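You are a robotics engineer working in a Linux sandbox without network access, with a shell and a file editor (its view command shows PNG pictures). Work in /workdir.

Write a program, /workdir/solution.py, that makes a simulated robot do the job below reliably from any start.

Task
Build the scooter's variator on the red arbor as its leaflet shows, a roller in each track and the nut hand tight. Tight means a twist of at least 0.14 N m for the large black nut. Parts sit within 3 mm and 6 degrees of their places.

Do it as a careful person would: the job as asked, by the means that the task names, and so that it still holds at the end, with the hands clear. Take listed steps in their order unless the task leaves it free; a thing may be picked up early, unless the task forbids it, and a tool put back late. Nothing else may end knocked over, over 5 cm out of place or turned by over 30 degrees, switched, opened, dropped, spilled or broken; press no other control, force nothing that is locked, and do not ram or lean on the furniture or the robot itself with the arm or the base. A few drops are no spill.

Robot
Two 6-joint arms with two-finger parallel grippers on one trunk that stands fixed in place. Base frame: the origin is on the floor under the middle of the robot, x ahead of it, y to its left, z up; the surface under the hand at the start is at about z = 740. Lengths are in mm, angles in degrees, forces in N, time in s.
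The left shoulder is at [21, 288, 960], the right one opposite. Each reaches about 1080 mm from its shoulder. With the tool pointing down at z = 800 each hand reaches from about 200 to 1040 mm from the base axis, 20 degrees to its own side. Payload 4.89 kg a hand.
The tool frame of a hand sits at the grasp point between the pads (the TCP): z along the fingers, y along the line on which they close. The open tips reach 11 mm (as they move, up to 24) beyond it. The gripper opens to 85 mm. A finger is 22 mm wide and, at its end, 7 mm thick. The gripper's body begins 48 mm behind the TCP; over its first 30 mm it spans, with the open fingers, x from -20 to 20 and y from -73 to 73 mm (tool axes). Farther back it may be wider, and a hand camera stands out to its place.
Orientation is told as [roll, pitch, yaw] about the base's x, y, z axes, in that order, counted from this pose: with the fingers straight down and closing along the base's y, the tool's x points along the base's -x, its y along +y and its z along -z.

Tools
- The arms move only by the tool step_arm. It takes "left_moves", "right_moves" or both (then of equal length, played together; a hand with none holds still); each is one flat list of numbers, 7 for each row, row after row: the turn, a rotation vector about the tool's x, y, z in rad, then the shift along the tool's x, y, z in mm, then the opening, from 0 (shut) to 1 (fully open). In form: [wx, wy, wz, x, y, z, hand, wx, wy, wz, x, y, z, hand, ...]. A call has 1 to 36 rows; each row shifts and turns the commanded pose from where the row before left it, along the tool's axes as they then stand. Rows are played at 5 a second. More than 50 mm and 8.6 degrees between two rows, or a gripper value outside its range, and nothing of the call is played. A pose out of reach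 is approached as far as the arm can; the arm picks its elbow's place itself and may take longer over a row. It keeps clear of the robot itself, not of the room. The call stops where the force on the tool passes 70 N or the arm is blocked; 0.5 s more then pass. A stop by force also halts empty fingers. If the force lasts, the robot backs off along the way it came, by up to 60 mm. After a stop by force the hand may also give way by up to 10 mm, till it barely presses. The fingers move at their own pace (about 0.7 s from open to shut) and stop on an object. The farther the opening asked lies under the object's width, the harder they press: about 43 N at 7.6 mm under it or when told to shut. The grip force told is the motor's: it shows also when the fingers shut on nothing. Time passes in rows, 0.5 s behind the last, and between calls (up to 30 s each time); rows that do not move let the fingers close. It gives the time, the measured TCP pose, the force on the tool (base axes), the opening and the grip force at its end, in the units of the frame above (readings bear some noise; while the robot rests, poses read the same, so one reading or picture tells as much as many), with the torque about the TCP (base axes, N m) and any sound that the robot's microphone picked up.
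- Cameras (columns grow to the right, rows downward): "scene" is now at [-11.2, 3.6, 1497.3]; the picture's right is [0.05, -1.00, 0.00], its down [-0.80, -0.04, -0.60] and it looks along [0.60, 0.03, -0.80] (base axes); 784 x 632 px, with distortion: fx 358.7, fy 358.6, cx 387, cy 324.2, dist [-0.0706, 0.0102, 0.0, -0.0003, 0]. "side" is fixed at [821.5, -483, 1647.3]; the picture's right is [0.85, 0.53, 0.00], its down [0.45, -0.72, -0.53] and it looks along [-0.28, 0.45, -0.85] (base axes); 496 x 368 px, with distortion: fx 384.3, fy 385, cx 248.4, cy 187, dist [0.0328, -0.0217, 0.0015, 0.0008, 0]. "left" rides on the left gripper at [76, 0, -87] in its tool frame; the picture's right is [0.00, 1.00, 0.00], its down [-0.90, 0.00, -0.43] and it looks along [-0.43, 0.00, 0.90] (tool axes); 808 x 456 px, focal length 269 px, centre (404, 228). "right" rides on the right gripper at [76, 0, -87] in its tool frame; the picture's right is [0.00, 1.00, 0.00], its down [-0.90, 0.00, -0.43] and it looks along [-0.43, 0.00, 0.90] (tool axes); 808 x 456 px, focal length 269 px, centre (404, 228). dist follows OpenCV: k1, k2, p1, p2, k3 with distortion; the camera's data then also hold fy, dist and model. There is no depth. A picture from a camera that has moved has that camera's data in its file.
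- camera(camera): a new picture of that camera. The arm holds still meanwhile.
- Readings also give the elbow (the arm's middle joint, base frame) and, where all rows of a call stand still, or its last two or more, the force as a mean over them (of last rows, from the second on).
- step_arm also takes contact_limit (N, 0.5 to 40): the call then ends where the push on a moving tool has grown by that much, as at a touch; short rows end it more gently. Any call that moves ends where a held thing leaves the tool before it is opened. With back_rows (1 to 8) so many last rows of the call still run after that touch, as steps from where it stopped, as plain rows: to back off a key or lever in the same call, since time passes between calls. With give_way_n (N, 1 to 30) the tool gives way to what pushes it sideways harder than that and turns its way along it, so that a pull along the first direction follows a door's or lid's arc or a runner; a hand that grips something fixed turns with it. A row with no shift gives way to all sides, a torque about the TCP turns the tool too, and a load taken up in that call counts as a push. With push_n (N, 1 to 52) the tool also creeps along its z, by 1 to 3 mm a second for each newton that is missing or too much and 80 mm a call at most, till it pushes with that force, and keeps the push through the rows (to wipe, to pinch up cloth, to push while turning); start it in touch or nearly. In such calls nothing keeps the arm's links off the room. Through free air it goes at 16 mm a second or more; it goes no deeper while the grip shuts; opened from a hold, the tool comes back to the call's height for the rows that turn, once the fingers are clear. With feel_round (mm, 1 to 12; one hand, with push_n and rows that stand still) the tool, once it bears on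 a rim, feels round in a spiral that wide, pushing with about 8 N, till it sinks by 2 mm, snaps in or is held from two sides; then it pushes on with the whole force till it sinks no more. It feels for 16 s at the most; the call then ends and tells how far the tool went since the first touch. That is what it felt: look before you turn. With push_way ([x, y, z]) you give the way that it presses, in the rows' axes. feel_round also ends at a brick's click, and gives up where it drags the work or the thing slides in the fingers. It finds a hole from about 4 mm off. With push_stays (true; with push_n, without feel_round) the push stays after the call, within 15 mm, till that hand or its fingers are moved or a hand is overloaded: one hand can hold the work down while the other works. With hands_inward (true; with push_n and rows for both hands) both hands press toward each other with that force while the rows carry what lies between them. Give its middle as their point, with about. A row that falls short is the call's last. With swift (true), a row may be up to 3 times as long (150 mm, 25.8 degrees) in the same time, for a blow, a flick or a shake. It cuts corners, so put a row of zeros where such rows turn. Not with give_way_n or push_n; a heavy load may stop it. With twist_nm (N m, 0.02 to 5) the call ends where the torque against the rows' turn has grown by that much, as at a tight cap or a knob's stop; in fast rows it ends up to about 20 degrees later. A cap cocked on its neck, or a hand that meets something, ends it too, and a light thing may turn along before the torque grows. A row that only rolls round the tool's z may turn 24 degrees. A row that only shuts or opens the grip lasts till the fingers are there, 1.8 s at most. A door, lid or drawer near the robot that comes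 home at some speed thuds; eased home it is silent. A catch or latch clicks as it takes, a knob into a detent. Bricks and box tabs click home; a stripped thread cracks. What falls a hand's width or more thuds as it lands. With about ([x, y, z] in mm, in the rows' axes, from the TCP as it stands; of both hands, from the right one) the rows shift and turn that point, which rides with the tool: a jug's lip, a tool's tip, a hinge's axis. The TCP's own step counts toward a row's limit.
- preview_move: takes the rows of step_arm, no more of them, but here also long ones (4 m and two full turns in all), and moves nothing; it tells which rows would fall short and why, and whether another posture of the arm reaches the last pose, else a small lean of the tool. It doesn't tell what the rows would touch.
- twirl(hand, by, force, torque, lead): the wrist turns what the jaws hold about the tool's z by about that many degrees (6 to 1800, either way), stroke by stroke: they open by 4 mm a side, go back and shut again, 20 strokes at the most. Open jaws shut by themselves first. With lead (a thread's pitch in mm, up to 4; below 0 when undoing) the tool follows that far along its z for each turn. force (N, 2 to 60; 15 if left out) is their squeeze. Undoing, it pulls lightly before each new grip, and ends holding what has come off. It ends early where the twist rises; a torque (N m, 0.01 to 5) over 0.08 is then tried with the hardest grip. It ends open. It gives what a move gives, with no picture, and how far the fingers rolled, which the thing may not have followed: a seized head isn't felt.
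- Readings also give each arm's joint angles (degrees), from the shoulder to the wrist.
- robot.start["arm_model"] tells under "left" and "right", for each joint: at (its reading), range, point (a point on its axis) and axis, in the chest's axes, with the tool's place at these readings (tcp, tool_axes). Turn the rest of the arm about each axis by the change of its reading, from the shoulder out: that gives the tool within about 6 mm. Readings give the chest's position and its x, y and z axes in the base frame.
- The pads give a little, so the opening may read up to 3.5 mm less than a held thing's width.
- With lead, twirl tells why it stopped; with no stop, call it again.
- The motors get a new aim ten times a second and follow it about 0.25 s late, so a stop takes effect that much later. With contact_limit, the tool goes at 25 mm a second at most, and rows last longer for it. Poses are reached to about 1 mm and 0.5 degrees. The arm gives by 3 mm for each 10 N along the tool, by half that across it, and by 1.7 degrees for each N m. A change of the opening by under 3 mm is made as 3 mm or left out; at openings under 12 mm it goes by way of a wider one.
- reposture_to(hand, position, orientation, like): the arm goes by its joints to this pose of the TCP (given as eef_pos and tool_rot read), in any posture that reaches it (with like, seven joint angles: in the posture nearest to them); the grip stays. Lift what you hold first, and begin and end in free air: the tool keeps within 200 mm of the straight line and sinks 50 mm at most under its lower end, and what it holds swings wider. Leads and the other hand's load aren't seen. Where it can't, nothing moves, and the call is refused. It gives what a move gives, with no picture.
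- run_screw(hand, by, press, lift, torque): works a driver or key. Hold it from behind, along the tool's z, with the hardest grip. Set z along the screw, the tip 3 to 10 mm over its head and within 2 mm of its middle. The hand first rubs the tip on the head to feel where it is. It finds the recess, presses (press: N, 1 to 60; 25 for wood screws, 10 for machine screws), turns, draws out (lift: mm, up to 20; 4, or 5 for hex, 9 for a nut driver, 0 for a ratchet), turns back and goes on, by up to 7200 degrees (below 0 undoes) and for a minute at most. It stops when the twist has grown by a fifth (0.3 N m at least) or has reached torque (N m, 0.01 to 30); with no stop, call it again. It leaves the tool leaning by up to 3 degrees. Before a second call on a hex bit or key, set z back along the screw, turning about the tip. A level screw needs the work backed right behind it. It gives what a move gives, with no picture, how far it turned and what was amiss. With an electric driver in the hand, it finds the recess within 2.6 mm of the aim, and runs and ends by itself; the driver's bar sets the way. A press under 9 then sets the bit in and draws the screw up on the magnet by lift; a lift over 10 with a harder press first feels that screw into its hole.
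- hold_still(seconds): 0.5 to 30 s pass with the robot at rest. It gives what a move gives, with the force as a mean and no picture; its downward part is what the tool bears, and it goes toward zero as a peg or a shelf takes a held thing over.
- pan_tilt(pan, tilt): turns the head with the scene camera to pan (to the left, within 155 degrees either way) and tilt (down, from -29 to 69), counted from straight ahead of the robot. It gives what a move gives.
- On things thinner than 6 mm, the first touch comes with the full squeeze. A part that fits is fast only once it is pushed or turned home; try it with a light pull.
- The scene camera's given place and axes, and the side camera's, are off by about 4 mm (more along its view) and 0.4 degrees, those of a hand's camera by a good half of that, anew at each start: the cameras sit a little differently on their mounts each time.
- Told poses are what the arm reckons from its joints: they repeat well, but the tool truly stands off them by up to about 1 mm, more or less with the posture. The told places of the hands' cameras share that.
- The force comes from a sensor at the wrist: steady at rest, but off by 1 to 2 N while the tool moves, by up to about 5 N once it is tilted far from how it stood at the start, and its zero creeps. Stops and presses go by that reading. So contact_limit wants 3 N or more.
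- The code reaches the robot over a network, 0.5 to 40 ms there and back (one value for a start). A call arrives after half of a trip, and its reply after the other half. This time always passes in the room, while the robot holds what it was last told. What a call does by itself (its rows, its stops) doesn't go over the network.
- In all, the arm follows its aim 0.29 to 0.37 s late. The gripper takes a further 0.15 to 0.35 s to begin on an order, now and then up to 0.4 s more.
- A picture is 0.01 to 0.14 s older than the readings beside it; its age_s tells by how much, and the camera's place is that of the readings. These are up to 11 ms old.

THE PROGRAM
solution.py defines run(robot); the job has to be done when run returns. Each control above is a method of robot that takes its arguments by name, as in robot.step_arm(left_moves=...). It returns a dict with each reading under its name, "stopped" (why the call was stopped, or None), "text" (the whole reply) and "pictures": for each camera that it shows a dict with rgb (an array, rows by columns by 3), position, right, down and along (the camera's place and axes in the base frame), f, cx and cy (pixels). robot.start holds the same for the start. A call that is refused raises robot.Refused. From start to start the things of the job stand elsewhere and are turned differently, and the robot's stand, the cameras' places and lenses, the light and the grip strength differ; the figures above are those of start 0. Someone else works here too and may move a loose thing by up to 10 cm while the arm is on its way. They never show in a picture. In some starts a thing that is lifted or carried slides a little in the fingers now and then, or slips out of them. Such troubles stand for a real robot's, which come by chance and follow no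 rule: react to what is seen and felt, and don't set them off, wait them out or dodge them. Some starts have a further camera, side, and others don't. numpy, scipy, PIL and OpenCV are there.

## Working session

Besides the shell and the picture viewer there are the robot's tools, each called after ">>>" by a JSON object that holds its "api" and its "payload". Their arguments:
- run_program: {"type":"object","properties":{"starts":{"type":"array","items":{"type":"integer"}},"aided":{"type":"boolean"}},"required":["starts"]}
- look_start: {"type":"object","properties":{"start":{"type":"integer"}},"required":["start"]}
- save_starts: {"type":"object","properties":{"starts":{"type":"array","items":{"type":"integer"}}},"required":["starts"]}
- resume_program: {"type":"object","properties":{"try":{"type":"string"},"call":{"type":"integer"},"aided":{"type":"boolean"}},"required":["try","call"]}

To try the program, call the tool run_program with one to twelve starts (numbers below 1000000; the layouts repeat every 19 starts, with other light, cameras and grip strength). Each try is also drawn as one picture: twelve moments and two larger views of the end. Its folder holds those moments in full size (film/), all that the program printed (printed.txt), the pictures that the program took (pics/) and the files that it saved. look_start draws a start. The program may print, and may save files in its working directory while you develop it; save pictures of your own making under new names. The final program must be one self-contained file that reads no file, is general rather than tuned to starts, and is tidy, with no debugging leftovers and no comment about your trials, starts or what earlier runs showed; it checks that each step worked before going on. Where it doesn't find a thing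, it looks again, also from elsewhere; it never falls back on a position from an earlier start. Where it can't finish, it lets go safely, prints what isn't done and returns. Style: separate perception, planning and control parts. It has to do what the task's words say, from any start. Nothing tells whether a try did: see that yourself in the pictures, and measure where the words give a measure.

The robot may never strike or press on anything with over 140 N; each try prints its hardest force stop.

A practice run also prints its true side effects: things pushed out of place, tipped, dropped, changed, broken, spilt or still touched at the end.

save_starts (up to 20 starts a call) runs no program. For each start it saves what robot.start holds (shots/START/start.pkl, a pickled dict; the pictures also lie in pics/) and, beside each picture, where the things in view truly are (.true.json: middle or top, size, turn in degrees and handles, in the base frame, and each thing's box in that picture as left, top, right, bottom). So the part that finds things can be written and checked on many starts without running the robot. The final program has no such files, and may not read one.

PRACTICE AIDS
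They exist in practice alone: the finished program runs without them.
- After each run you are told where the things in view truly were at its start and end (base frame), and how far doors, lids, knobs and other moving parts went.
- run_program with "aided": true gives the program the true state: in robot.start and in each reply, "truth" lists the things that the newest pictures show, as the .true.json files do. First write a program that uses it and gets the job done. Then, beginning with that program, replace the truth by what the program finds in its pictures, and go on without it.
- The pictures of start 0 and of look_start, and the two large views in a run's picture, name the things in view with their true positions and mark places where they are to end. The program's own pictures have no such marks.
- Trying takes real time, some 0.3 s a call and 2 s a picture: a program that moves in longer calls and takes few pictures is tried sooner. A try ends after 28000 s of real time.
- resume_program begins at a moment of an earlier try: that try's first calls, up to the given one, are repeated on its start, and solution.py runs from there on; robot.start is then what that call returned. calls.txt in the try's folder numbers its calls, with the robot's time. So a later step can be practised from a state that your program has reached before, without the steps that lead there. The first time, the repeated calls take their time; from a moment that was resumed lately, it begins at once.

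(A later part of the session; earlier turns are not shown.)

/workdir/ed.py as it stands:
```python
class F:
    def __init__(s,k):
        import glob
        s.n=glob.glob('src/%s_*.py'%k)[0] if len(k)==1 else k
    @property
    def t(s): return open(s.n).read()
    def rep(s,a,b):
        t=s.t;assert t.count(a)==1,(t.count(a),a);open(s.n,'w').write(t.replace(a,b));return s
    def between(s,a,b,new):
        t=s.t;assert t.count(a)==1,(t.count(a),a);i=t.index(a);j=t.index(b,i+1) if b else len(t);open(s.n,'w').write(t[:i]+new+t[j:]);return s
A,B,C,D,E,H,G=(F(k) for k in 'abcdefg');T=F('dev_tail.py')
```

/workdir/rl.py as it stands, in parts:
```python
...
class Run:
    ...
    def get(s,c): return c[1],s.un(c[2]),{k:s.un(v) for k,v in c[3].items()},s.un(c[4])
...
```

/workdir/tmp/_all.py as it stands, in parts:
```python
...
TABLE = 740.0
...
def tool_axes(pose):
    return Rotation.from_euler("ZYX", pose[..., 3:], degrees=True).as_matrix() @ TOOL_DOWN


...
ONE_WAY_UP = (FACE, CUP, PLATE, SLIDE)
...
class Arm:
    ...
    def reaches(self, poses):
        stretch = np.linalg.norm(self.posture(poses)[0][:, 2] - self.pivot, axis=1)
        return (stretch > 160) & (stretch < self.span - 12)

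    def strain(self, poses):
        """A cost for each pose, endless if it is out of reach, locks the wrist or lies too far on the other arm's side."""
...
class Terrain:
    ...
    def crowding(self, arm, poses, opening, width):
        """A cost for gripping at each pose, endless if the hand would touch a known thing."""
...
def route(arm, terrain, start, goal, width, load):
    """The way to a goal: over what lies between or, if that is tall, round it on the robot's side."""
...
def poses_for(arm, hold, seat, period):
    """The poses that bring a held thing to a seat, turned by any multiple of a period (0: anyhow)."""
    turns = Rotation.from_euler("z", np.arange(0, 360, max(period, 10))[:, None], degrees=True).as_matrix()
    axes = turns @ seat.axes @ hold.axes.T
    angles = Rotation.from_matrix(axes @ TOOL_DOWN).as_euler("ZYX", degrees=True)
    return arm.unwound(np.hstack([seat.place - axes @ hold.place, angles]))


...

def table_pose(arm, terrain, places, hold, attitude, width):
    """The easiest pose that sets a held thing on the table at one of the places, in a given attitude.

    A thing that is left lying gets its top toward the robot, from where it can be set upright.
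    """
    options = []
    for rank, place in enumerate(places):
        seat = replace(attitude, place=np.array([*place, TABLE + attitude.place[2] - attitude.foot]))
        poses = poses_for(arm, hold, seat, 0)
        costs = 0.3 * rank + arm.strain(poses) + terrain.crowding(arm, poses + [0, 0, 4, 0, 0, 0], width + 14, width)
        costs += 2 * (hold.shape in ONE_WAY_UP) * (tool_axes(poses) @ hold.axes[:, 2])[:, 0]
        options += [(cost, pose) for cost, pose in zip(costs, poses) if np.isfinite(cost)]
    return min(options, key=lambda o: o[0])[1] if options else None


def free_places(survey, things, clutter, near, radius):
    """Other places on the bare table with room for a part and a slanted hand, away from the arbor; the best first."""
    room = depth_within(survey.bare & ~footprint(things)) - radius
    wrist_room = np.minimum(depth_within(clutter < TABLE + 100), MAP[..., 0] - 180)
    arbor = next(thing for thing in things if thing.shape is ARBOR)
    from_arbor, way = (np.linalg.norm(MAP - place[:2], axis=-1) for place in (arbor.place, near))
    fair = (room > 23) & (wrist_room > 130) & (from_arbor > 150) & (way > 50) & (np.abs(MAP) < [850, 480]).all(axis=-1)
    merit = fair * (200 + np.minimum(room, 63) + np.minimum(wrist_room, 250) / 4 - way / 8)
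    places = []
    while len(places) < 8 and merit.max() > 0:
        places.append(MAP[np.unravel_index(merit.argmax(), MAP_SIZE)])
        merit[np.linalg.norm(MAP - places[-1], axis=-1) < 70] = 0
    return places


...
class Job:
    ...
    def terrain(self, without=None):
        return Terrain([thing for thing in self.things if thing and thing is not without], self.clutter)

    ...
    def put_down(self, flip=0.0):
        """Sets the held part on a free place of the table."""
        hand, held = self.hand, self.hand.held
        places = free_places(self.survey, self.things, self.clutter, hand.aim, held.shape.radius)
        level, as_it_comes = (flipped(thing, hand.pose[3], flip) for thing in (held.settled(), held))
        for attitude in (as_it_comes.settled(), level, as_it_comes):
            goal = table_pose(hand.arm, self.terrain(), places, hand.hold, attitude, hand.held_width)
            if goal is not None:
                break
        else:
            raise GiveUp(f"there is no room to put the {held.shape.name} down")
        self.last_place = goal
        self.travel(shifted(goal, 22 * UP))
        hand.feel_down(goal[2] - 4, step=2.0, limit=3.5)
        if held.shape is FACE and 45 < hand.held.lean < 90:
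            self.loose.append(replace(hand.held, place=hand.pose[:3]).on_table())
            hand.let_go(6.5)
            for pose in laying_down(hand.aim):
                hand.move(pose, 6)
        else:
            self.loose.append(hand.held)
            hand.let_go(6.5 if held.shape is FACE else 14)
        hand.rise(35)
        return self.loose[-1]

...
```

```bash
cd /workdir && cat > t53.py <<'EOF'
from rl import *
R=Run('044_start155')
for n in (452,453,455,457,459,461):
    name,kw,res=R.log[n-1][:3]
    print(n,name,{k:v for k,v in res.items() if k in('stopped','left_joint angles','left_elbow','right_eef_pos','right_elbow')})
    print(res.get('text','')[:600])
    if n in(453,461): print(np.array(kw['left_moves']).reshape(-1,7).round(2))
EOF
python3 t53.py; cat dev_tail.py
```

```text
452 step_arm {'stopped': None, 'left_joint angles': [26.6, 72.2, 0.0, 23.7, 62.5, 78.9, 16.3], 'left_elbow': [419.0, 233.1, 1090.0], 'right_eef_pos': [432.0, -519.9, 1101.5], 'right_elbow': [-42.0, -339.1, 1365.0]}

453 step_arm {'stopped': None, 'left_joint angles': [26.6, 75.4, 0.0, 1.1, 43.2, 78.9, 16.3], 'left_elbow': [425.1, 230.1, 1066.9], 'right_eef_pos': [432.0, -519.9, 1101.5], 'right_elbow': [-42.0, -339.1, 1365.0]}

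[[ 0.000e+00  0.000e+00  0.000e+00  1.384e+01 -0.000e+00 -1.976e+01
   1.300e-01]
 [ 0.000e+00  0.000e+00  0.000e+00  1.384e+01 -0.000e+00 -1.976e+01
   1.300e-01]
 [ 0.000e+00  0.000e+00  0.000e+00  1.384e+01 -0.000e+00 -1.976e+01
   1.300e-01]
 [ 0.000e+00  0.000e+00  0.000e+00  1.384e+01 -0.000e+00 -1.976e+01
   1.300e-01]
 [ 0.000e+00  0.000e+00  0.000e+00  1.384e+01 -0.000e+00 -1.976e+01
   1.300e-01]
 [ 1.000e-02  0.000e+00 -2.000e-02  1.903e+01 -6.200e+00  1.172e+01
   1.300e-01]
 [ 1.000e-02  0.000e+00 -2.000e-02  1.839e+01 -5.670e+00  1.288e+01
   1.300e-01]
 [ 1.000e-02  0.000e+00 -2.000e-02  1.231e+01 -5.150e+00  2.178e+01
   1.300e-01]
 [ 1.000e-02 -0.000e+00 -2.000e-02  1.348e+01 -4.620e+00  2.032e+01
   1.300e-01]
 [ 1.000e-02 -0.000e+00 -2.000e-02  1.290e+01 -4.080e+00  2.131e+01
   1.300e-01]
 [ 1.000e-02 -0.000e+00 -1.000e-02  3.740e+00 -2.360e+00  2.126e+01
   1.300e-01]
 [ 1.000e-02 -0.000e+00 -1.000e-02  2.510e+00 -2.120e+00  2.307e+01
   1.300e-01]
 [ 1.000e-02 -0.000e+00 -1.000e-02  2.910e+00 -1.880e+00  2.256e+01
   1.300e-01]
 [ 1.000e-02 -0.000e+00 -1.000e-02 -7.100e-01 -1.640e+00  2.778e+01
   1.300e-01]
 [ 0.000e+00  0.000e+00  0.000e+00 -1.579e+01  2.000e-02  2.255e+01
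   1.300e-01]]
455 step_arm {'stopped': None, 'left_joint angles': [26.6, 75.7, 0.0, 1.1, 43.6, 79.3, 16.0], 'left_elbow': [424.9, 229.0, 1064.9], 'right_eef_pos': [432.0, -519.9, 1101.6], 'right_elbow': [-42.0, -339.1, 1365.0]}

457 step_arm {'stopped': None, 'left_joint angles': [26.6, 75.8, 0.0, 1.1, 44.2, 79.7, 15.2], 'left_elbow': [424.9, 229.0, 1064.9], 'right_eef_pos': [432.1, -519.9, 1101.5], 'right_elbow': [-42.0, -339.1, 1365.0]}

459 step_arm {'stopped': None, 'left_joint angles': [26.6, 75.0, 0.0, 1.3, 44.1, 79.9, 15.3], 'left_elbow': [424.0, 229.9, 1069.9], 'right_eef_pos': [432.0, -519.8, 1101.6], 'right_elbow': [-42.0, -339.1, 1365.0]}

461 step_arm {'stopped': None, 'left_joint angles': [36.4, 57.8, 0.0, 54.8, 83.6, 69.4, 32.8], 'left_elbow': [345.0, 201.0, 1187.3], 'right_eef_pos': [432.0, -519.9, 1101.5], 'right_elbow': [-41.9, -339.1, 1363.8]}

[[ 0.000e+00  0.000e+00  0.000e+00  1.280e+01  0.000e+00 -1.956e+01
   1.300e-01]
 [ 0.000e+00  0.000e+00  0.000e+00  1.280e+01  0.000e+00 -1.956e+01
   1.300e-01]
 [ 0.000e+00  0.000e+00  0.000e+00  1.280e+01  0.000e+00 -1.956e+01
   1.300e-01]
 [ 1.000e-02  0.000e+00 -2.000e-02  2.266e+01 -1.496e+01 -1.560e+00
   1.300e-01]
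 [ 1.000e-02  0.000e+00 -2.000e-02  1.538e+01 -1.456e+01  1.015e+01
   1.300e-01]
 [ 1.000e-02  0.000e+00 -2.000e-02  1.560e+01 -1.415e+01  1.040e+01
   1.300e-01]
 [ 1.000e-02  0.000e+00 -2.000e-02  1.298e+01 -1.374e+01  1.484e+01
   1.300e-01]
 [ 1.000e-02  0.000e+00 -2.000e-02  8.320e+00 -1.332e+01  2.221e+01
   1.300e-01]
 [ 1.000e-02  0.000e+00 -1.000e-02 -2.440e+00 -8.590e+00  2.678e+01
   1.300e-01]
 [ 1.000e-02  0.000e+00 -1.000e-02 -2.410e+00 -8.400e+00  2.684e+01
   1.300e-01]
 [ 1.000e-02  0.000e+00 -2.000e-02  1.334e+01 -1.232e+01  1.588e+01
   1.300e-01]
 [ 1.000e-02  0.000e+00 -1.000e-02  1.105e+01 -7.920e+00  7.770e+00
   1.300e-01]
 [ 0.000e+00  0.000e+00  0.000e+00 -1.325e+01  2.000e-02  1.892e+01
   1.300e-01]]


# ---- development only
import pickle, time, traceback, sys
np.set_printoptions(suppress=True,legacy='1.25',linewidth=200)
SPENT={};CALLS=[];LOG=[];TRACE=[];TRUTH={}
def note(*a): TRACE.append('#%d '%len(LOG)+' '.join(str(x) for x in a))
class Recorder:
    def __init__(s,robot): s.robot=robot;s.start=robot.start;s.Refused=robot.Refused
    def __getattr__(s,name):
        def call(**kw):
            t0=time.time();r=getattr(s.robot,name)(**kw);SPENT[name]=SPENT.get(name,0)+time.time()-t0
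            q={k:v for k,v in r.items() if k not in('text','pictures','arm_model')}
            if name=='camera': q['pictures']={k:{**p,'rgb':None} for k,p in r['pictures'].items()};TRUTH['now']=r.get('truth') or []
            else: q.pop('truth',None)
            LOG.append((name,kw,q))
            if r.get('stopped') and 'as much as was asked' not in r['stopped']: note('  STOP',r['stopped'][:110])
            return r
        return call
def show(x,truth=True):
    if isinstance(x,Thing):
        t=min(TRUTH.get('now') or [None],key=lambda t:t and np.linalg.norm(t['centre']-x.place))
        tt=''
        if truth and t and np.linalg.norm(t['centre']-x.place)<25: tt=' ~%s%s y%d t%d'%(t['name'][-9:],(x.place-t['centre']).round(1).tolist(),t['yaw'],t['tilt'])
        return '<%s %s y%.1f l%.1f s%.2f%s>'%(x.shape.name.split()[-1],x.place.round(1).tolist(),x.yaw,x.lean,x.support,tt)
    if isinstance(x,Grasp): return '{%s %s w%.0f/%.0f c%.1f f%d}'%(x.side[0],x.pose.round(1).tolist()[:5],x.width,x.opening,x.cost,x.flip)
    if isinstance(x,Shape): return x.name.split()[-1]
    if isinstance(x,np.ndarray): return str(x.round(1).tolist())
    if isinstance(x,(list,tuple)): return '['+' '.join(show(y) for y in x)+']'
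    if isinstance(x,float): return '%.1f'%x
    if isinstance(x,(View,Job,Hand,Stack)): return ''
    return str(x)
def traced(owner,name,args=True,extra=None):
    f=owner[name] if isinstance(owner,dict) else getattr(owner,name)
    def g(*a,**k):
        if args=='before': note(name,show(a[1:]))
        r=f(*a,**k)
        if args!='before': note(' ',name,show(a[1:2]) if args else '','->',show(r),extra(r,*a) if extra else '')
        return r
    if isinstance(owner,dict): owner[name]=g
    else: setattr(owner,name,g)
G=globals()
for n in('do_step','pick','put_down','survey_table'): traced(Job,n,'before')
traced(Job,'examine');traced(Job,'check_hold',False,lambda r,j:show(j.hand.held))
traced(Job,'find_fixtures',False,lambda r,j:show([*j.stack.arbors.values(),j.board,*j.loose])+show([h.mount for h in j.hands.values()]))
traced(Hand,'feel_down',True,lambda r,h,*a:'%s F%s w%.1f'%(show(h.pose),h.reply[h.side+'_force'],h.width))
traced(Hand,'pinch',True,lambda r,h,*a:'%s w%.1f g%.1f F%s'%(a,h.width,h.reply[h.side+'_grip_force'],h.reply[h.side+'_force']) if not r else '')
traced(Hand,'twirl',True,lambda r,h,*a:'%s %s'%(show(h.pose),h.reply.get('fingers rolled')))
traced(G,'in_fingers',False,lambda r,t,v,*a:'w%.1f in tool %s'%(v.width,show(r.seen_from(v.pose).place)))
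traced(G,'read_stack',False,lambda r,st,shape,vs,side:show(st.parts[shape]+(st.parts[CUP] if shape is ROLLER else st.parts[PLATE] if shape is SLIDE else [])))
_look=Hand.look
def look(s):
    v=_look(s);v.tag=(len(LOG),s.side,v.pose,v.width);v.hand=s;return v
Hand.look=look
def plain(x):
    if isinstance(x,View): return ('#view',*x.tag,x.hand.mount,x.hand.wood_hue)
    if isinstance(x,Thing): return ('#thing',x.shape.name,x.place,x.axes,x.support,x.evidence)
    if isinstance(x,Shape): return ('#shape',x.name)
    if isinstance(x,Stack): return ('#stack',plain(list(x.arbors.values())),plain(x.things[1:]))
    if isinstance(x,Survey): return None
    if isinstance(x,(list,tuple)): return [plain(y) for y in x]
    return x
def kept(name):
    f=G[name]
    def g(*a,**k):
        p=plain(a);r=f(*a,**k);CALLS.append((len(LOG),name,p,{n:plain(v) for n,v in k.items()},plain(r)));return r
    G[name]=g
traced(G,'stray_on_stack',False);traced(Top,'best_edge',False);traced(Job,'feel_for_edge',False);traced(Job,'slide','before')
traced(G,'propped',False);traced(G,'caught_on_post',False);traced(Survey,'fallen_part')
for n in('caught_on_post','stray_on_stack','propped','recognised','in_fingers','still_in_fingers','read_stack'): kept(n)
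_sv=Survey.__init__
def _svi(s,views): _sv(s,views);CALLS.append((len(LOG),'Survey',[plain(views)],{},None))
Survey.__init__=_svi
_init=Setback.__init__
def _noted(s,*a): note('SETBACK',*a);_init(s,*a)
Setback.__init__=_noted
_run=run
def run(robot):
    t0=time.time();c0=time.process_time()
    try: _run(Recorder(robot))
    except Exception: print(traceback.format_exc()[-150:]);note(traceback.format_exc())
    finally:
        open('trace.txt','w').write('\n'.join(TRACE)+'\n')
        pickle.dump(({k:v for k,v in robot.start.items() if k!='pictures'},LOG,CALLS),open('log.pkl','wb'))
        print('calls',len(LOG),'real %.0f cpu %.0f'%(time.time()-t0,time.process_time()-c0),'MB',__import__('resource').getrusage(0).ru_maxrss//1024,'setbacks',sum('SETBACK' in l for l in TRACE))
```

```bash
cd /workdir && cat > tmp/e.py <<'EOF'
from ed import *
E.between('def table_pose(','def free_places(','''def table_pose(arm, terrain, start, places, hold, attitude, width):
    """The pose, most easily reached from a start, that sets a held thing on the table at one of the places.

    The thing gets the given attitude; if it is left lying, its top points toward the robot, from where it can be set upright.
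    """
    options = []
    for rank, place in enumerate(places):
        seat = replace(attitude, place=np.array([*place, TABLE + attitude.place[2] - attitude.foot]))
        poses = poses_for(arm, hold, seat, 0)
        costs = 0.3 * rank + arm.strain(poses) + terrain.crowding(arm, poses + [0, 0, 4, 0, 0, 0], width + 14, width)
        costs += 2 * (hold.shape in ONE_WAY_UP) * (tool_axes(poses) @ hold.axes[:, 2])[:, 0]
        if np.isfinite(costs.min()):
            way = np.array(route(arm, terrain, start, poses[costs.argmin()], width, hold))
            options.append((costs.min() + 10 * (not arm.reaches(way).all()), poses[costs.argmin()]))
    return min(options, key=lambda o: o[0])[1] if options else None


''')
G.rep("table_pose(hand.arm, self.terrain(), places,","table_pose(hand.arm, self.terrain(), hand.aim, places,")
EOF
PYTHONPATH=. python3 tmp/e.py; grep -n "table_pose" x_*.py; cat src/b_views.py
```

```text
BODY_BOX = ((-22, 22), (-45, 45), (-100, -48))
CAMERA_BOX = ((22, 97), (-15, 15), (-115, -83))
BACK_BOX = ((-50, -22), (-20, 20), (-125, -83))


def box_corners(xs, ys, zs):
    return np.array(list(product(xs, ys, zs)), float)


def gripper_boxes(width):
    """The gripper as boxes in the tool frame: pads, their holders, knuckles, body."""
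    inner, tip = width / 2, tip_reach(width)
    outer = 48 + 0.3 * width
    boxes = []
    for s in (-1, 1):
        boxes.append(((-11, 11), (s * inner, s * (inner + 7.5)), (tip - 38, tip)))
        boxes.append(((-14, 14), (s * (inner + 1), s * (inner + 24)), (tip - 62, tip - 30)))
        boxes.append(((-20, 20), (s * min(inner + 1, 22), s * outer), (-80, tip - 50)))
    boxes.append(((-22, 22), (-38, 38), (-80, -58)))
    return boxes


# =============================================================================
# Perception: pictures
# =============================================================================

class View:
    """A picture of a hand camera, with the pose and opening of that hand."""

    def __init__(self, picture, pose, width, mount=np.zeros(6), wood_hue=0.0):
        self.picture = picture["rgb"]
        self.focal = picture["f"]
        self.centre = np.array([picture["cx"], picture["cy"]]) - 0.5
        self.size = np.array(self.picture.shape[1::-1])
        self.pose, self.width, self.wood_hue = pose, width, wood_hue
        self.told_place = np.array(picture["position"], float)
        self.told_axes = Rotation.from_matrix(
            np.column_stack([picture[k] for k in ("right", "down", "along")])).as_matrix()
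        self.remount(mount)
        self.hidden = self.shadow(pose[:3] + box_corners(*box) @ tool_axes(pose).T for box in gripper_boxes(width))

    @property
    def rgb(self):
        return self.picture.astype(np.float32)

    def remount(self, mount):
        """Corrects the told camera by a shift and a turn in its own axes."""
        self.place = self.told_place + self.told_axes @ mount[:3]
        self.axes = self.told_axes @ Rotation.from_rotvec(mount[3:], degrees=True).as_matrix()

    def pixels(self, points):
        q = (points - self.place) @ self.axes
        return q[..., :2] / np.maximum(q[..., 2:], 5.0) * self.focal + self.centre

    def from_above(self, image, z):
        """An image of this view laid on the map, as if all it shows were at the height z."""
        lens = np.array([[self.focal, 0, self.centre[0]], [0, self.focal, self.centre[1]], [0, 0, 1]])
        level = np.column_stack([[0, CELL, 0], [CELL, 0, 0], np.array([*MAP_CORNER, z]) - self.place])
        return cv2.warpPerspective(image.astype(np.float32), lens @ self.axes.T @ level, MAP_SIZE[::-1],
                                   flags=cv2.INTER_LINEAR | cv2.WARP_INVERSE_MAP)

    def scale(self, point):
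        """Pixels per mm at a point."""
        return self.focal / max((point - self.place) @ self.axes[:, 2], 5.0)

    def shadow(self, bodies):
        """The pixels that convex bodies cover, each given by some of its points."""
        mask = np.zeros(self.picture.shape[:2], np.uint8)
        for points in bodies:
            cv2.fillConvexPoly(mask, cv2.convexHull(self.pixels(points).round().astype(np.int32)), 1)
        return cv2.dilate(mask, np.ones((3, 3), np.uint8)).astype(bool)

    def shows(self, pixels, points=None):
        """Which pixels lie in the picture and beside the gripper, or their points in front of it."""
        inside = np.all((pixels > 3) & (pixels < self.size - 4), axis=-1)
        spot = np.clip(pixels, 0, self.size - 1).round().astype(int)
        clear = ~self.hidden[spot[..., 1], spot[..., 0]]
        if points is not None:
            x, y, z = np.moveaxis((points - self.pose[:3]) @ tool_axes(self.pose), -1, 0)
            clear |= (np.abs(y) < self.width / 2 - 1) & (np.abs(x) < 15) & (np.abs(z) < tip_reach(self.width))
        return inside & clear

    def colours(self, pixels, image=None):
        image = self.rgb if image is None else image
        grid = pixels.astype(np.float32).reshape(len(pixels), -1, 2)
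        values = cv2.remap(image, grid, None, cv2.INTER_LINEAR, borderMode=cv2.BORDER_REPLICATE)
        return values.reshape(*pixels.shape[:-1], *image.shape[2:])

    @cached_property
    def hues(self):
        """How much bluer than the table each pixel is."""
        return np.log((self.rgb[..., 2] + 8) / (self.rgb[..., 0] + 8)) - np.float32(self.wood_hue)

    @property
    @lru_cache(maxsize=4)
    def slopes(self):
        """How clearly each pixel lies on an edge, for twelve directions of its normal."""
        tone = np.log(cv2.GaussianBlur(self.rgb, (0, 0), 0.7) + 25)
        gx, gy = (cv2.Sobel(tone, cv2.CV_32F, *d) / 8 for d in ((1, 0), (0, 1)))
        xx, xy, yy = ((a * b).mean(axis=2) for a, b in ((gx, gx), (gx, gy), (gy, gy)))
        power = xx + yy + 1e-9
        noise = max(6 * float(np.median(power[~self.hidden])), 0.02 ** 2)
        clear = power / (power + noise) * power / cv2.dilate(power, np.ones((3, 3), np.uint8))
        return np.stack([(255 * clear * ((c * c * xx + 2 * c * s * xy + s * s * yy) / power) ** 3).astype(np.uint8)
                         for c, s, _ in heading(np.arange(12) * 15.0).astype(np.float32)])

    @property
    @lru_cache(maxsize=4)
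    def broad_slopes(self):
        """The slopes, widened for a coarse search."""
        cross = cv2.getStructuringElement(cv2.MORPH_CROSS, (3, 3))
        return np.stack([cv2.GaussianBlur(cv2.dilate(s, cross), (3, 3), 0.6) for s in self.slopes])

    def edges_met(self, outline, shifts):
        """For each shift of an outline, the sum of the broad slopes under its points."""
        if len(shifts) * len(outline) > 100000:
            return np.concatenate([self.edges_met(outline, some) for some in np.array_split(shifts, 2)])
        points = ((outline[:, :3] - self.place) @ self.axes).astype(np.float32).T
        x, y, z = points[:, None] + (shifts @ self.axes).astype(np.float32).T[..., None]
        zoom = np.float32(self.focal) / np.maximum(z, 5)
        columns, rows = (np.clip(v * zoom + np.float32(centre + 0.5), 0, int(size) - 1).astype(np.int32)
                         for v, centre, size in zip((x, y), self.centre, self.size))
        channels = slope_channels(in_picture(self, outline)[1]).astype(np.int32)
        return self.broad_slopes.take((channels * int(self.size[1]) + rows) * int(self.size[0]) + columns).sum(axis=1)


# =============================================================================
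# Perception: fitting outlines to the edges in pictures
# =============================================================================

def line(a, b, step=1.5):
    """Points along a straight edge, each with its tangent."""
    a, b = np.array(a, float), np.array(b, float)
    count = max(1, int(np.linalg.norm(b - a) / step))
    points = a + (np.arange(count)[:, None] + 0.5) / count * (b - a)
    return np.hstack([points, np.tile(unit(b - a), (count, 1))])


def loop(corners, z, step=1.5):
    return np.vstack([line([*a, z], [*b, z], step) for a, b in zip(corners, np.roll(corners, -1, axis=0))])


def circle(radius, z, step=1.5):
    angles = np.linspace(0, 360, max(16, int(6.3 * radius / step)), endpoint=False)
    return np.hstack([radius * heading(angles) + z * UP, heading(angles + 90)])


def carried(outline, axes, place=0.0):
    return np.hstack([outline[:, :3] @ axes.T + place, outline[:, 3:] @ axes.T])


def in_picture(view, outline):
    """The pixels of an outline, and its normals there."""
    pixels = view.pixels(outline[:, :3])
    along = unit(view.pixels(outline[:, :3] + 0.2 * outline[:, 3:]) - pixels)
    return pixels, along[:, ::-1] * [1, -1]


def slope_channels(normals):
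    return np.round(np.degrees(np.arctan2(normals[:, 1], normals[:, 0])) / 15).astype(int) % 12


def edge_support(view, outline):
    """For each point of an outline, how clearly the picture has an edge there (0 to 1)."""
    pixels, normals = in_picture(view, outline)
    near = pixels[:, None] + np.array([-0.6, 0, 0.6])[:, None] * normals[:, None]
    spot = np.clip(near, 0, view.size - 1).round().astype(int)
    return view.slopes[slope_channels(normals)[:, None], spot[..., 1], spot[..., 0]].max(axis=1) / 255


def nearest_edges(view, outline, reach):
    """Looks across an outline for the picture's edges: their pixels, normals and weights."""
    pixels, normals = in_picture(view, outline)
    steps = np.arange(-reach - 1.5, reach + 1.6, 0.5)
    across = pixels[:, None] + steps[:, None] * normals[:, None]
    along = (normals[:, ::-1] * [1, -1])[:, None]
    profile = view.colours(np.stack([across + k * along for k in (-1, 0, 1)], axis=1)).mean(axis=1)
    rise = ndimage.gaussian_filter1d(profile, 1.3, axis=1, order=1, mode="nearest")
    strength = np.linalg.norm(rise, axis=2) / (profile.mean(axis=(1, 2))[:, None] + 25)
    middle = strength[:, 1:-1]
    peaks = (middle >= strength[:, :-2]) & (middle > strength[:, 2:])
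    merit = peaks * middle / (middle + 0.03) * np.exp(-0.5 * (steps[1:-1] / (0.7 * reach)) ** 2)
    best = merit.argmax(axis=1) + 1
    rows = np.arange(len(best))
    before, peak, after = (strength[rows, best + k] for k in (-1, 0, 1))
    fine = np.clip(0.5 * (before - after) / np.minimum(before - 2 * peak + after, -1e-9), -1, 1)
    weights = (merit.max(axis=1) > 0) * peak ** 2 / (peak ** 2 + 0.025 ** 2)
    return pixels + (steps[best] + 0.5 * fine)[:, None] * normals, normals, weights


def fit_outlines(tracks, start, spread, reaches=(4, 2.5, 1.5, 1.5)):
    """Finds the parameters at which outlines lie on the edges of their pictures.

    tracks(p) lists (view, placed) for what is visible at the parameters p, where placed(q)
    gives that outline at parameters q.  spread tells how far each may stray from its start.
    """
    start, spread = np.array(start, float), np.array(spread, float)
    p = start.copy()
    for reach in reaches:
        found = [(view, placed, nearest_edges(view, placed(p), reach))
                 for view, placed in tracks(p) if len(placed(p))]
        if not found:
            break
        weights = np.concatenate([edges[2] for _, _, edges in found])

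        def gaps(q):
            return np.concatenate([((view.pixels(placed(q)[:, :3]) - spots) * normals).sum(axis=1)
                                   for view, placed, (spots, normals, _) in found])

        for _ in range(4):
            gap = gaps(p)
            slope = np.column_stack([(gaps(p + 0.01 * e) - gap) / 0.01 for e in np.eye(len(p))])
            trust = weights / (1 + (gap / (0.25 * reach)) ** 2)
            p = p - np.linalg.solve(slope.T @ (trust[:, None] * slope) + np.diag(spread ** -2),
                                    slope.T @ (trust * gap) + (p - start) / spread ** 2)
    return p
```

```bash
cd /workdir && cat src/c_shapes.py
```

```text
# =============================================================================
# Perception: the shapes of the parts
# =============================================================================

@dataclass
class Piece:
    """A body: its sharp edges, its round walls (radius, foot, top) and a test for being inside."""
    edges: np.ndarray
    walls: list
    holds: object


def section(*polygons):
    """A test for lying within a plane figure; further polygons are holes in the first."""
    cell, low = 0.2, np.min(polygons[0], axis=0) - 1.0
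    cells = [np.round((np.array(p) - low) / cell).astype(np.int32) for p in polygons]
    grid = np.zeros(cells[0].max(axis=0)[::-1] + 6, np.uint8)
    cv2.fillPoly(grid, cells, 1)
    grid = cv2.erode(grid, np.ones((3, 3), np.uint8)).astype(bool)

    def holds(a, b):
        return grid[np.clip((b - low[1]) / cell + 0.5, 0, grid.shape[0] - 1).astype(int),
                    np.clip((a - low[0]) / cell + 0.5, 0, grid.shape[1] - 1).astype(int)]
    return holds


def lathe(profile, rims=None, step=1.5):
    """A turned body from its profile of (radius, height); rims are the corners that show."""
    inside = section(profile)
    walls = [(a[0], a[1], b[1]) for a, b in zip(profile, profile[1:]) if a[0] == b[0] and b[1] > a[1] + 4]
    edges = np.vstack([circle(r, z, step) for r, z in rims or profile])
    return Piece(edges, walls, lambda x, y, z: inside(np.hypot(x, y), z))


def prism(corners, foot, top, bore=None, upright_edges=True, step=1.5):
    corners = np.array(corners, float)
    edges = [loop(corners, z, step) for z in (foot, top)]
    if upright_edges:
        edges += [line([*c, foot], [*c, top], step) for c in corners]
    holes = []
    if bore:
        edges += [circle(bore, z, step) for z in (foot, top)]
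        holes = [circle(bore, 0)[:, :2]]
    inside = section(corners, *holes)
    return Piece(np.vstack(edges), [], lambda x, y, z: inside(x, y) & (z > foot + 0.2) & (z < top - 0.2))


def unmarked(piece):
    """A body whose edges are too faint to go by."""
    return replace(piece, edges=piece.edges[:0])


def markings(edges, angles=(0,)):
    """Edges without a body, repeated round the axis."""
    return Piece(np.vstack([carried(np.vstack(edges), turn("z", a)) for a in angles]), [], None)


@dataclass(frozen=True)
class Rest:
    """A way to lie on a level surface: the axes, the middle's height and the period of the yaw."""
    axes: np.ndarray
    height: float
    period: float


class Shape:
    """A kind of part.  Its pieces stand on z = 0; its own frame lies at half its height.

    The first of its rests is the one in which it is mounted.  A disc that can come
    to lie upside down is given the rims (radius, height) of its underside.
    """

    def __init__(self, name, radius, height, period, *pieces, rests=None, underside=()):
        self.name, self.radius, self.height, self.round = name, radius, height, period == 0
        self.pieces = pieces
        self.edges = carried(np.vstack([p.edges for p in pieces]), np.eye(3), -UP * height / 2)
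        self.hull = np.vstack([circle(radius * k / 3, z * height / 2, 14)[:, :3] for k in (0.3, 1, 2, 3) for z in (-1, 1)])
        self.underside = [circle(r, z - height / 2, 2.5) for r, z in underside]
        self.rests = rests or [Rest(turn("x", angle), height / 2, period) for angle in ((0, 180) if underside else (0,))]

    def holds(self, points):
        x, y, z = np.moveaxis(points + UP * self.height / 2, -1, 0)
        return np.any([p.holds(x, y, z) for p in self.pieces if p.holds], axis=0)

    def hides(self, points, eye):
        """Which points this shape hides from an eye, all in its own frame."""
        rays = unit(eye - points)
        nearest = -(points * rays).sum(axis=1)
        span = np.hypot(self.radius, self.height / 2)
        begin = np.maximum(nearest - span, 0.6)
        steps = begin[:, None] + np.linspace(0, 1, 40) ** 1.5 * np.maximum(nearest + span - begin, 0)[:, None]
        return self.holds(points[:, None] + steps[..., None] * rays[:, None]).any(axis=1)

    def outline_from(self, eye):
        """The edges and contours that an eye in the shape's frame sees."""
        lines = [*self.underside] if self.underside and eye[2] < -self.height else [self.edges]
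        for radius, foot, top in (w for p in self.pieces for w in p.walls):
            if np.hypot(*eye[:2]) > 1.5 * radius:
                spread = np.degrees(np.arccos(radius / np.hypot(*eye[:2])))
                for side in (-1, 1):
                    at = radius * heading(bearing(eye) + side * spread) - UP * self.height / 2
                    lines.append(line(at + foot * UP, at + top * UP))
        outline = np.vstack(lines)
        end_on = np.abs((unit(eye - outline[:, :3]) * outline[:, 3:]).sum(axis=1)) > 0.95
        return outline[~end_on & ~self.hides(outline[:, :3], eye)]


def ring(name, radius, bore, height):
    return Shape(name, radius, height, 0, lathe([(bore, 0), (radius, 0), (radius, height), (bore, height)]))


def round_about(radii_and_angles, angles):
    return np.array([r * heading(a + b)[:2] for a in angles for r, b in radii_and_angles])


def oblong(x, y):
    return np.array([(x, y), (-x, y), (-x, -y), (x, -y)], float)


def u_form(back, half_width):
    return [(-back, -half_width), (7, -half_width), (7, -2.2), (-0.4, -2.2),
            (-0.4, 2.2), (7, 2.2), (7, half_width), (-back, half_width)]


RIBS = (0, 120, 240)
TRACKS = (30, 90, 150, 210, 270, 330)
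BEDS = [(x, y, 0) for x in (-95.5, -45.5) for y in (-70, 0, 70)]
PEGS = [(82.3, 75, 18.5), (82.3, -28.5, 18.5)]
BOARD_EDGES = loop(oblong(123.5, 109.5), 10, step=6)
NOTCH = [(50.7, -7.7), (38.4, -10.2), (38.4, 10.2), (50.7, 7.7)]

ARBOR = Shape(
    "arbor", 95, 142.3, 90,
    prism(oblong(66.7, 66.7), 0, 10, upright_edges=False, step=6),
    lathe([(0, 10), (18.5, 10), (18.5, 35.4), (7, 35.4), (7, 122), (6, 122), (6, 141.3), (5, 142.3), (0, 142.3)],
          rims=[(18.5, 35.4)], step=3),
    markings([circle(5, 142.3, 0.7)]),
    *[unmarked(prism(circle(6, 0)[:, :2] + bolt, 10, 14)) for bolt in oblong(57, 57)])
BOARD = Shape(
    "roller board", 166, 25, 360,
    prism(oblong(123.5, 109.5), 0, 10, upright_edges=False, step=6),
    *[unmarked(prism(oblong(1.5, 100) + [rail, 0], 9, 11.5)) for rail in (-104, -87, -54, -37)],
    *[unmarked(prism(circle(r, 0)[:, :2] + peg[:2], 9, top)) for peg in PEGS for r, top in ((9, peg[2]), (5.5, 25))])
FACE = Shape(
    "pulley face", 56, 33.6, 0,
    lathe([(7.4, 0), (50, 0), (50, 10), (56, 10), (56, 13), (15, 27), (15, 33.6), (7.4, 33.6)],
          rims=[(56, 13), (15, 33.6), (7.4, 33.6)], step=2.5),
    underside=[(56, 10), (17.9, 0), (8, 0)])
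CUP = Shape(
    "roller cup", 56, 40, 120,
    lathe([(12.1, 0), (18, 0), (56, 11), (56, 29), (52.5, 29), (52.5, 15), (18, 7), (18, 26), (12.1, 26)],
          rims=[(56, 29), (52.5, 29), (18, 26), (12.1, 26)], step=4),
    markings([line([24, y, 18], [48, y, 23.2], 4) for y in (-9.9, -8.1, 8.1, 9.9)], TRACKS),
    markings([line([r, y, 26], [r, y, 39], 1.5) for r, y in ((43.6, 1.4), (43.6, -1.4), (50, 1.4), (50, -1.4))]
             + [line([43.8, y, 39.5], [49.8, y, 39.5], 1) for y in (-1.3, 1.3)], RIBS))
PLATE = Shape(
    "ramp plate", 51, 11.6, 120,
    prism(round_about(NOTCH + [(50.7, a) for a in np.linspace(7.7, 112.3, 24)[1:-1]], RIBS), 0, 2.5,
          upright_edges=False),
    lathe([(7.65, 2.5), (13, 2.5), (13, 11.6), (7.65, 11.6)], rims=[(13, 11.6), (7.65, 11.6)]))
GEAR = Shape(
    "starter gear", 28, 10, 360 / 22,
    prism(round_about([(24.6, -5.3), (27.9, -3.1), (27.9, 3.1), (24.6, 5.3)], np.arange(22) * 360 / 22),
          0, 10, bore=7.5, upright_edges=False))
SHIM = ring("copper shim", 15.3, 8.2, 2)
WASHER = ring("gold washer", 13.3, 6.8, 3)
SLEEVE = Shape(
    "drive sleeve", 11.7, 30, 0,
    lathe([(7.9, 0), (10.7, 0), (11.7, 1), (11.7, 29), (10.7, 30), (7.9, 30)],
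          rims=[(7.9, 0), (11.4, 0.3), (11.4, 29.7), (7.9, 30)]),
    rests=[Rest(np.eye(3), 15, 0), Rest(turn("x", 90), 11.4, 180)])
ROLLER = Shape(
    "roller", 9, 14, 0,
    lathe([(3, 0), (7.7, 0), (8.7, 1), (8.7, 13), (7.7, 14), (3, 14)],
          rims=[(6.1, 0), (8.35, 0.3), (8.35, 13.7), (6.1, 14)]),
    rests=[Rest(turn("x", 90), 9, 180), Rest(np.eye(3), 7, 0)])
NUT = Shape(
    "nut", 11, 12, 60, prism(round_about([(11, 0)], range(0, 360, 60)), 0, 12, bore=5.8),
    rests=[Rest(np.eye(3), 6, 60), Rest(turn("x", 90), 9.5, 180)])
SLIDE = Shape(
    "slide piece", 12, 17.5, 360, prism(u_form(7, 9.5), 7.8, 17.5), prism(u_form(4.3, 6.1), 1, 7.8),
    rests=[Rest(turn(axis, angle), height, 360) for axis, angle, height in (
        ("x", 0, 8.75), ("x", 180, 8.75), ("x", 90, 9.5), ("x", -90, 9.5), ("y", 90, 7), ("y", -98, 7.5))])
ONE_WAY_UP = (FACE, CUP, PLATE, SLIDE)
RIMS = {  # how parts look at any yaw
    CUP: Shape("", CUP.radius, CUP.height, 0, CUP.pieces[0]),
    PLATE: Shape("", PLATE.radius, PLATE.height, 0, markings([circle(50.7, 1.5, 3)]), PLATE.pieces[1]),
    GEAR: ring("", 26.5, 7.5, GEAR.height)}


@dataclass(eq=False)
class Thing:
    """A shape at a place (its middle).

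    support is the share of its outline that the pictures bear out; evidence weighs
    that by the outline's length, so that different shapes can be compared.
    """
    shape: Shape
    place: np.ndarray
    axes: np.ndarray = field(default_factory=lambda: np.eye(3))
    support: float = 0.0
    evidence: float = 0.0

    @property
    def yaw(self):
        return bearing(self.axes[:, 0]) if abs(self.axes[2, 0]) < 0.7 else bearing(self.axes[:, 1]) - 90

    @property
    def lean(self):
        """How far its axis stands off the attitude in which it is mounted."""
        return abs(slant(self.plain().axes[:, 2]) - slant(self.shape.rests[0].axes[:, 2]))

    @cached_property
    def edges(self):
        return self.shape.edges[:, :3] @ self.axes.T + self.place

    @property
    def foot(self):
        """The height of its lowest point."""
        return min(self.edges[:, 2].min(), self.point(0, 0, 0)[2])

    @cached_property
    def relief(self):
        """A map of the height of its top, zero beside it."""
        relief = np.zeros(MAP_SIZE, np.float32)
        near = np.linalg.norm(MAP - self.place[:2], axis=-1) < self.shape.radius + 10
        places, tops = MAP[near], relief[near]
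        for z in np.arange(self.place[2] + self.shape.height / 2 + 10, self.foot, -0.5):
            inside = self.shape.holds(self.local(np.column_stack([places, np.full(len(places), z)])))
            tops[inside] = np.maximum(tops[inside], z + 0.4)
        relief[near] = tops
        np.maximum.at(relief, cells(self.edges), self.edges[:, 2])
        return relief

    def local(self, points):
        return (points - self.place) @ self.axes

    def point(self, x, y, z):
        """A point of the thing, its height counted from the thing's foot."""
        return self.place + self.axes @ [x, y, z - self.shape.height / 2]

    def seen_from(self, pose):
        """The thing in the frame of a tool at this pose."""
        axes = tool_axes(pose)
        return replace(self, place=(self.place - pose[:3]) @ axes, axes=axes.T @ self.axes)

    def carried_to(self, pose):
        """A thing given in the tool frame, with the tool at this pose."""
        axes = tool_axes(pose)
        return replace(self, place=pose[:3] + axes @ self.place, axes=axes @ self.axes)

    def plain(self):
        """The same thing, with its axes rid of turns that leave its shape as it is."""
        axes = self.axes @ turn("x", 180) if self.axes[2, 2] < 0 and self.shape not in ONE_WAY_UP else self.axes
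        if self.shape.round:
            axes = turn("ZX", bearing(axes[:, 2]) + 90, slant(axes[:, 2]))
        return replace(self, axes=axes)

    def settled(self):
        """The thing turned into the nearest attitude in which it rests on a level surface."""
        ups = [sign * self.plain().axes @ rest.axes[2] for rest in self.shape.rests for sign in (1, -1)]
        up = min(ups, key=slant)
        return self.moved(np.array([0, 0, 0, *unit(np.cross(up, UP)) * slant(up)]))

    def on_table(self):
        """The thing as it lies flat on the table."""
        return replace(self.settled(), place=np.array([*self.place[:2], TABLE + self.shape.height / 2]))

    def outline(self, view, covers=()):
        """What a view sees of the thing, in the thing's frame."""
        own = self.shape.outline_from(self.local(view.place))
        points = own[:, :3] @ self.axes.T + self.place
        seen = view.shows(view.pixels(points), points)
        for other in covers:
            seen &= ~other.shape.hides(other.local(points), other.local(view.place))
        return own[seen]

    def moved(self, by, frame=np.eye(3)):
        """The thing shifted and turned about its middle by a vector of six, in a frame's axes."""
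        spin = Rotation.from_rotvec(frame @ by[3:], degrees=True).as_matrix()
        return replace(self, place=self.place + frame @ by[:3], axes=spin @ self.axes)


def rated(thing, views, covers=()):
    """The thing with the share of its outline that the views bear out."""
    values = np.concatenate([edge_support(v, carried(thing.outline(v, covers), thing.axes, thing.place))
                             for v in views])
    fair_sight = len(views) * len(thing.shape.edges) / 4 if covers else 20
    return replace(thing, support=float(values.sum() / max(len(values), fair_sight)),
                   evidence=float((values - 0.33).sum()))


def explained(thing, views, covers):
    """The share of the pictures' edges on and close round a thing that lie on its outline or on a known one."""
    on_outline, total = 0.0, 1.0
    for view in views:
        points = [t.outline(view)[:, :3] @ t.axes.T + t.place for t in (thing, *covers)]
        gaps = []
        for pixels in (view.pixels(points[0]), view.pixels(np.vstack(points))):
            marks = np.ones(view.hidden.shape, np.uint8)
            marks[tuple(np.clip(pixels, 0, view.size - 1).round().astype(int).T[::-1])] = 0
            gaps.append(cv2.distanceTransform(marks, cv2.DIST_L2, 5))
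        region = (view.shadow([thing.edges]) | (gaps[0] < 6)) & ~view.hidden
        edges = np.maximum(view.slopes[:, region].max(axis=0) - 100.0, 0)
        on_outline += edges[gaps[0][region] < 2.1].sum()
        total += edges[(gaps[0][region] < 2.1) | (gaps[1][region] > 2.1)].sum()
    return on_outline / total


def shown_through(thing, others, views):
    """How well the pictures bear out those edges of other things which this one would hide."""
    values = [np.zeros(1)]
    for view, other in product(views, others):
        outline = carried(other.outline(view, [o for o in others if o is not other]), other.axes, other.place)
        hidden = thing.shape.hides(thing.local(outline[:, :3]), thing.local(view.place))
        values.append(edge_support(view, outline[hidden]))
    return float(np.concatenate(values).mean())


def refined(thing, views, spread, frame=np.eye(3), covers=(), reaches=(3, 2, 1.5, 1.5)):
    """Fits a thing to the views; spread is how far it may shift and turn, in a frame's axes."""
    def placed(outline):
        def at(q):
            now = thing.moved(q, frame)
            return carried(outline, now.axes, now.place)
        return at

    def tracks(p):
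        return [(v, placed(thing.moved(p, frame).outline(v, covers))) for v in views]

    best = fit_outlines(tracks, np.zeros(6), np.maximum(spread, 1e-3), reaches)
    return rated(thing.moved(best, frame), views, covers)


def best_shift(thing, views, shifts, covers=()):
    """The thing at that one of the shifts where its outline meets the most edges."""
    total, count = np.zeros(len(shifts)), 0
    for view in views:
        outline = carried(thing.outline(view, covers), thing.axes, thing.place)
        outline = outline[::max(1, len(outline) // 70)]
        if len(outline):
            total += view.edges_met(outline, shifts)
            count += len(outline)
    return replace(thing, place=thing.place + shifts[total.argmax()], support=total.max() / max(count, 25))


def shift_grid(radius, step, heights=(0,)):
    ticks = np.arange(-np.ceil(radius / step), np.ceil(radius / step) + 1) * step
    return np.array([(x, y, z) for x, y, z in product(ticks, ticks, heights) if np.hypot(x, y) <= radius + step / 2])


def sought(thing, views, shifts, turns, spread, frame=np.eye(3), covers=(), keep=1):
    """The best fit among shifts and turns (rotation vectors) of a thing, in a frame's axes."""
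    tries = [best_shift(thing.moved(np.array([0, 0, 0, *t]), frame), views, shifts @ frame.T, covers) for t in turns]
    tries.sort(key=lambda t: -t.support)
    return max((refined(t, views, spread, frame, covers, reaches=(2, 1.5, 1.5)) for t in tries[:keep]),
               key=lambda t: t.evidence)


def leanings(most, step):
    """Directions and angles by which something may lean, spread evenly."""
    return [(way, tilt) for tilt in np.arange(0, most + 1, step)
            for way in np.linspace(0, 360, max(1, round(330 / step * np.sin(np.radians(tilt)))), endpoint=False)]


def tumbled(thing, views, radius, lean, spin, covers):
    """The best fit of a thing that may be shifted any way, lean and be spun round its axis, within limits."""
    turns = [(way, tilt, twist - way) for way, tilt in leanings(lean, 15) for twist in spins(spin, step=18)[:, 2]]
    turns = Rotation.from_euler("ZXZ", turns, degrees=True).as_rotvec(degrees=True)
    shifts = shift_grid(radius, 1.2, np.arange(-radius, radius + 1, 1.8))
    shifts = shifts[np.linalg.norm(shifts, axis=1) < radius + 1]
    return sought(thing, views, shifts, turns, [2, 2, 2, 8, 8, 0 if thing.shape.round else 8], thing.axes, covers, keep=8)


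def askew(shape, views, feet, covers):
    """The best fit of a disc or ring that leans any way, with its lowest side as high as one of the feet under it."""
    middle = feet.mean(axis=0)
    tries = [best_shift(Thing(RIMS.get(shape, shape), middle + UP * (shape.height / 2 + shape.radius * tilt / 80),
                              turn("ZX", way, tilt) @ rest.axes), views, feet - middle)
             for way, tilt in leanings(42, 7 if shape.radius > 20 else 14) for rest in RIMS.get(shape, shape).rests]
    tries.sort(key=lambda t: -t.support)
    rim = max((refined(t, views, [3, 3, 3, 4, 4, 0], t.axes, covers) for t in tries[:8]), key=lambda t: t.evidence)
    return sought(replace(rim, shape=shape), views, np.zeros((1, 3)), spins(shape.rests[0].period / 2, step=2),
                  [1, 1, 1, 2, 2, 0 if shape.round else 3], rim.axes, covers, keep=4)


def spins(span, axis=UP, step=1.5):
    return np.arange(-int(span / step), int(span / step) + 1)[:, None] * step * np.array(axis)


def hue_of(thing, views, percentile):
    """How much bluer than the table the top of a thing is."""
    points = np.column_stack([MAP[thing.relief > 0], thing.relief[thing.relief > 0]])
    hues = []
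    for view in views:
        pixels = view.pixels(points)
        hues += list(view.colours(pixels[:, None], view.hues)[view.shows(pixels, points), 0])
    return float(np.percentile(hues, percentile)) if hues else 0.0


def best_of(fits, least_support):
    return max((t for t in fits if t.support > least_support), key=lambda t: t.evidence, default=None)


def located(shape, views, near, level, radius, rests=None, covers=(), keep=4):
    """The best fit of a shape that rests on a level, within a radius of a place."""
    step = 1.6 / max(v.scale(np.array([near[0], near[1], level])) for v in views)
    shifts = shift_grid(radius, step)
    guesses = []
    for rest in rests or shape.rests:
        count = max(1, round(rest.period / min(12, np.degrees(2 * step / shape.radius))))
        tries = [best_shift(Thing(shape, np.array([near[0], near[1], level + rest.height]),
                                  turn("z", k * rest.period / count) @ rest.axes), views, shifts, covers)
                 for k in range(count)]
        guesses += [t for k, t in enumerate(tries)
                    if t.support >= max(tries[k - 1].support, tries[(k + 1) % count].support)]
    guesses.sort(key=lambda t: -t.support)
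    fits = [refined(t, views, [2, 2, 0.7, 0.3, 0.3, 6], covers=covers) for t in guesses[:keep]]
    return max(fits, key=lambda t: t.evidence)


# =============================================================================
# Perception: how a hand camera sits on its mount
# =============================================================================

def pad_outline(view):
    """The contours of the finger pads, in the base frame."""
    inner, outer, tip = view.width / 2 + 0.17, view.width / 2 + 6.5, tip_reach(view.width)
    lines = []
    for s in (-1, 1):
        lines += [line([11, s * (inner + 1), tip - 3], [11, s * (outer - 1), tip - 3], 0.5),
                  line([11, s * outer, tip - 5], [11, s * outer, tip - 13]),
                  line([6, s * inner, tip + 0.7], [-6, s * inner, tip + 0.7]),
                  line([-11, s * inner, tip - 6], [-11, s * inner, tip - 34], 2)]
    return carried(np.vstack(lines), tool_axes(view.pose), view.pose[:3])


def mount_tracks(views, arbor=None):
    """Tracks for fit_outlines: six parameters of the mount, then six of the arbor."""
    def placed(view, outline, on_arbor):
        def at(q):
            view.remount(q[:6])
            return carried(outline, arbor.moved(q[6:]).axes, arbor.place + q[6:9]) if on_arbor else outline
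        return at

    def tracks(p):
        for view in views:
            view.remount(p[:6])
        return ([(v, placed(v, pad_outline(v), False)) for v in views]
                + [(v, placed(v, arbor.moved(p[6:]).outline(v), True)) for v in views if arbor])
    return tracks


def mount_from_pads(views):
    """A first correction of a hand camera, from where its own open fingers show."""
    ticks = np.arange(-9, 9.1, 0.75)
    shifts = np.array(list(product(ticks, ticks, np.arange(-10, 10.1, 1.0))))
    total = np.zeros(len(shifts))
    for view in views:
        view.remount(np.zeros(6))
        total += view.edges_met(pad_outline(view), -shifts @ view.axes.T)
    start = [*shifts[total.argmax()], 0, 0, 0]
    mount = fit_outlines(mount_tracks(views), start, [3, 3, 3, 0.03, 0.03, 0.03], (3, 2, 1.5))
    for view in views:
        view.remount(mount)
    return mount


def mount_and_arbor(views, mount, arbor):
    """Fits the camera's mount and the arbor together, to views from several sides."""
    best = fit_outlines(mount_tracks(views, arbor), [*mount, 0, 0, 0, 0, 0, 0],
                        [1, 1, 1, 0.3, 0.3, 0.3, 3, 3, 2, 0.3, 0.3, 3], (3, 2, 1.5, 1.5))
    for view in views:
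        view.remount(best[:6])
    arbor = rated(arbor.moved(best[6:]), views)
    tip = arbor.point(0, 0, ARBOR.height)
    return best[:6], replace(arbor, place=tip - UP * ARBOR.height / 2, axes=turn("z", wrap(arbor.yaw, 90)))
```

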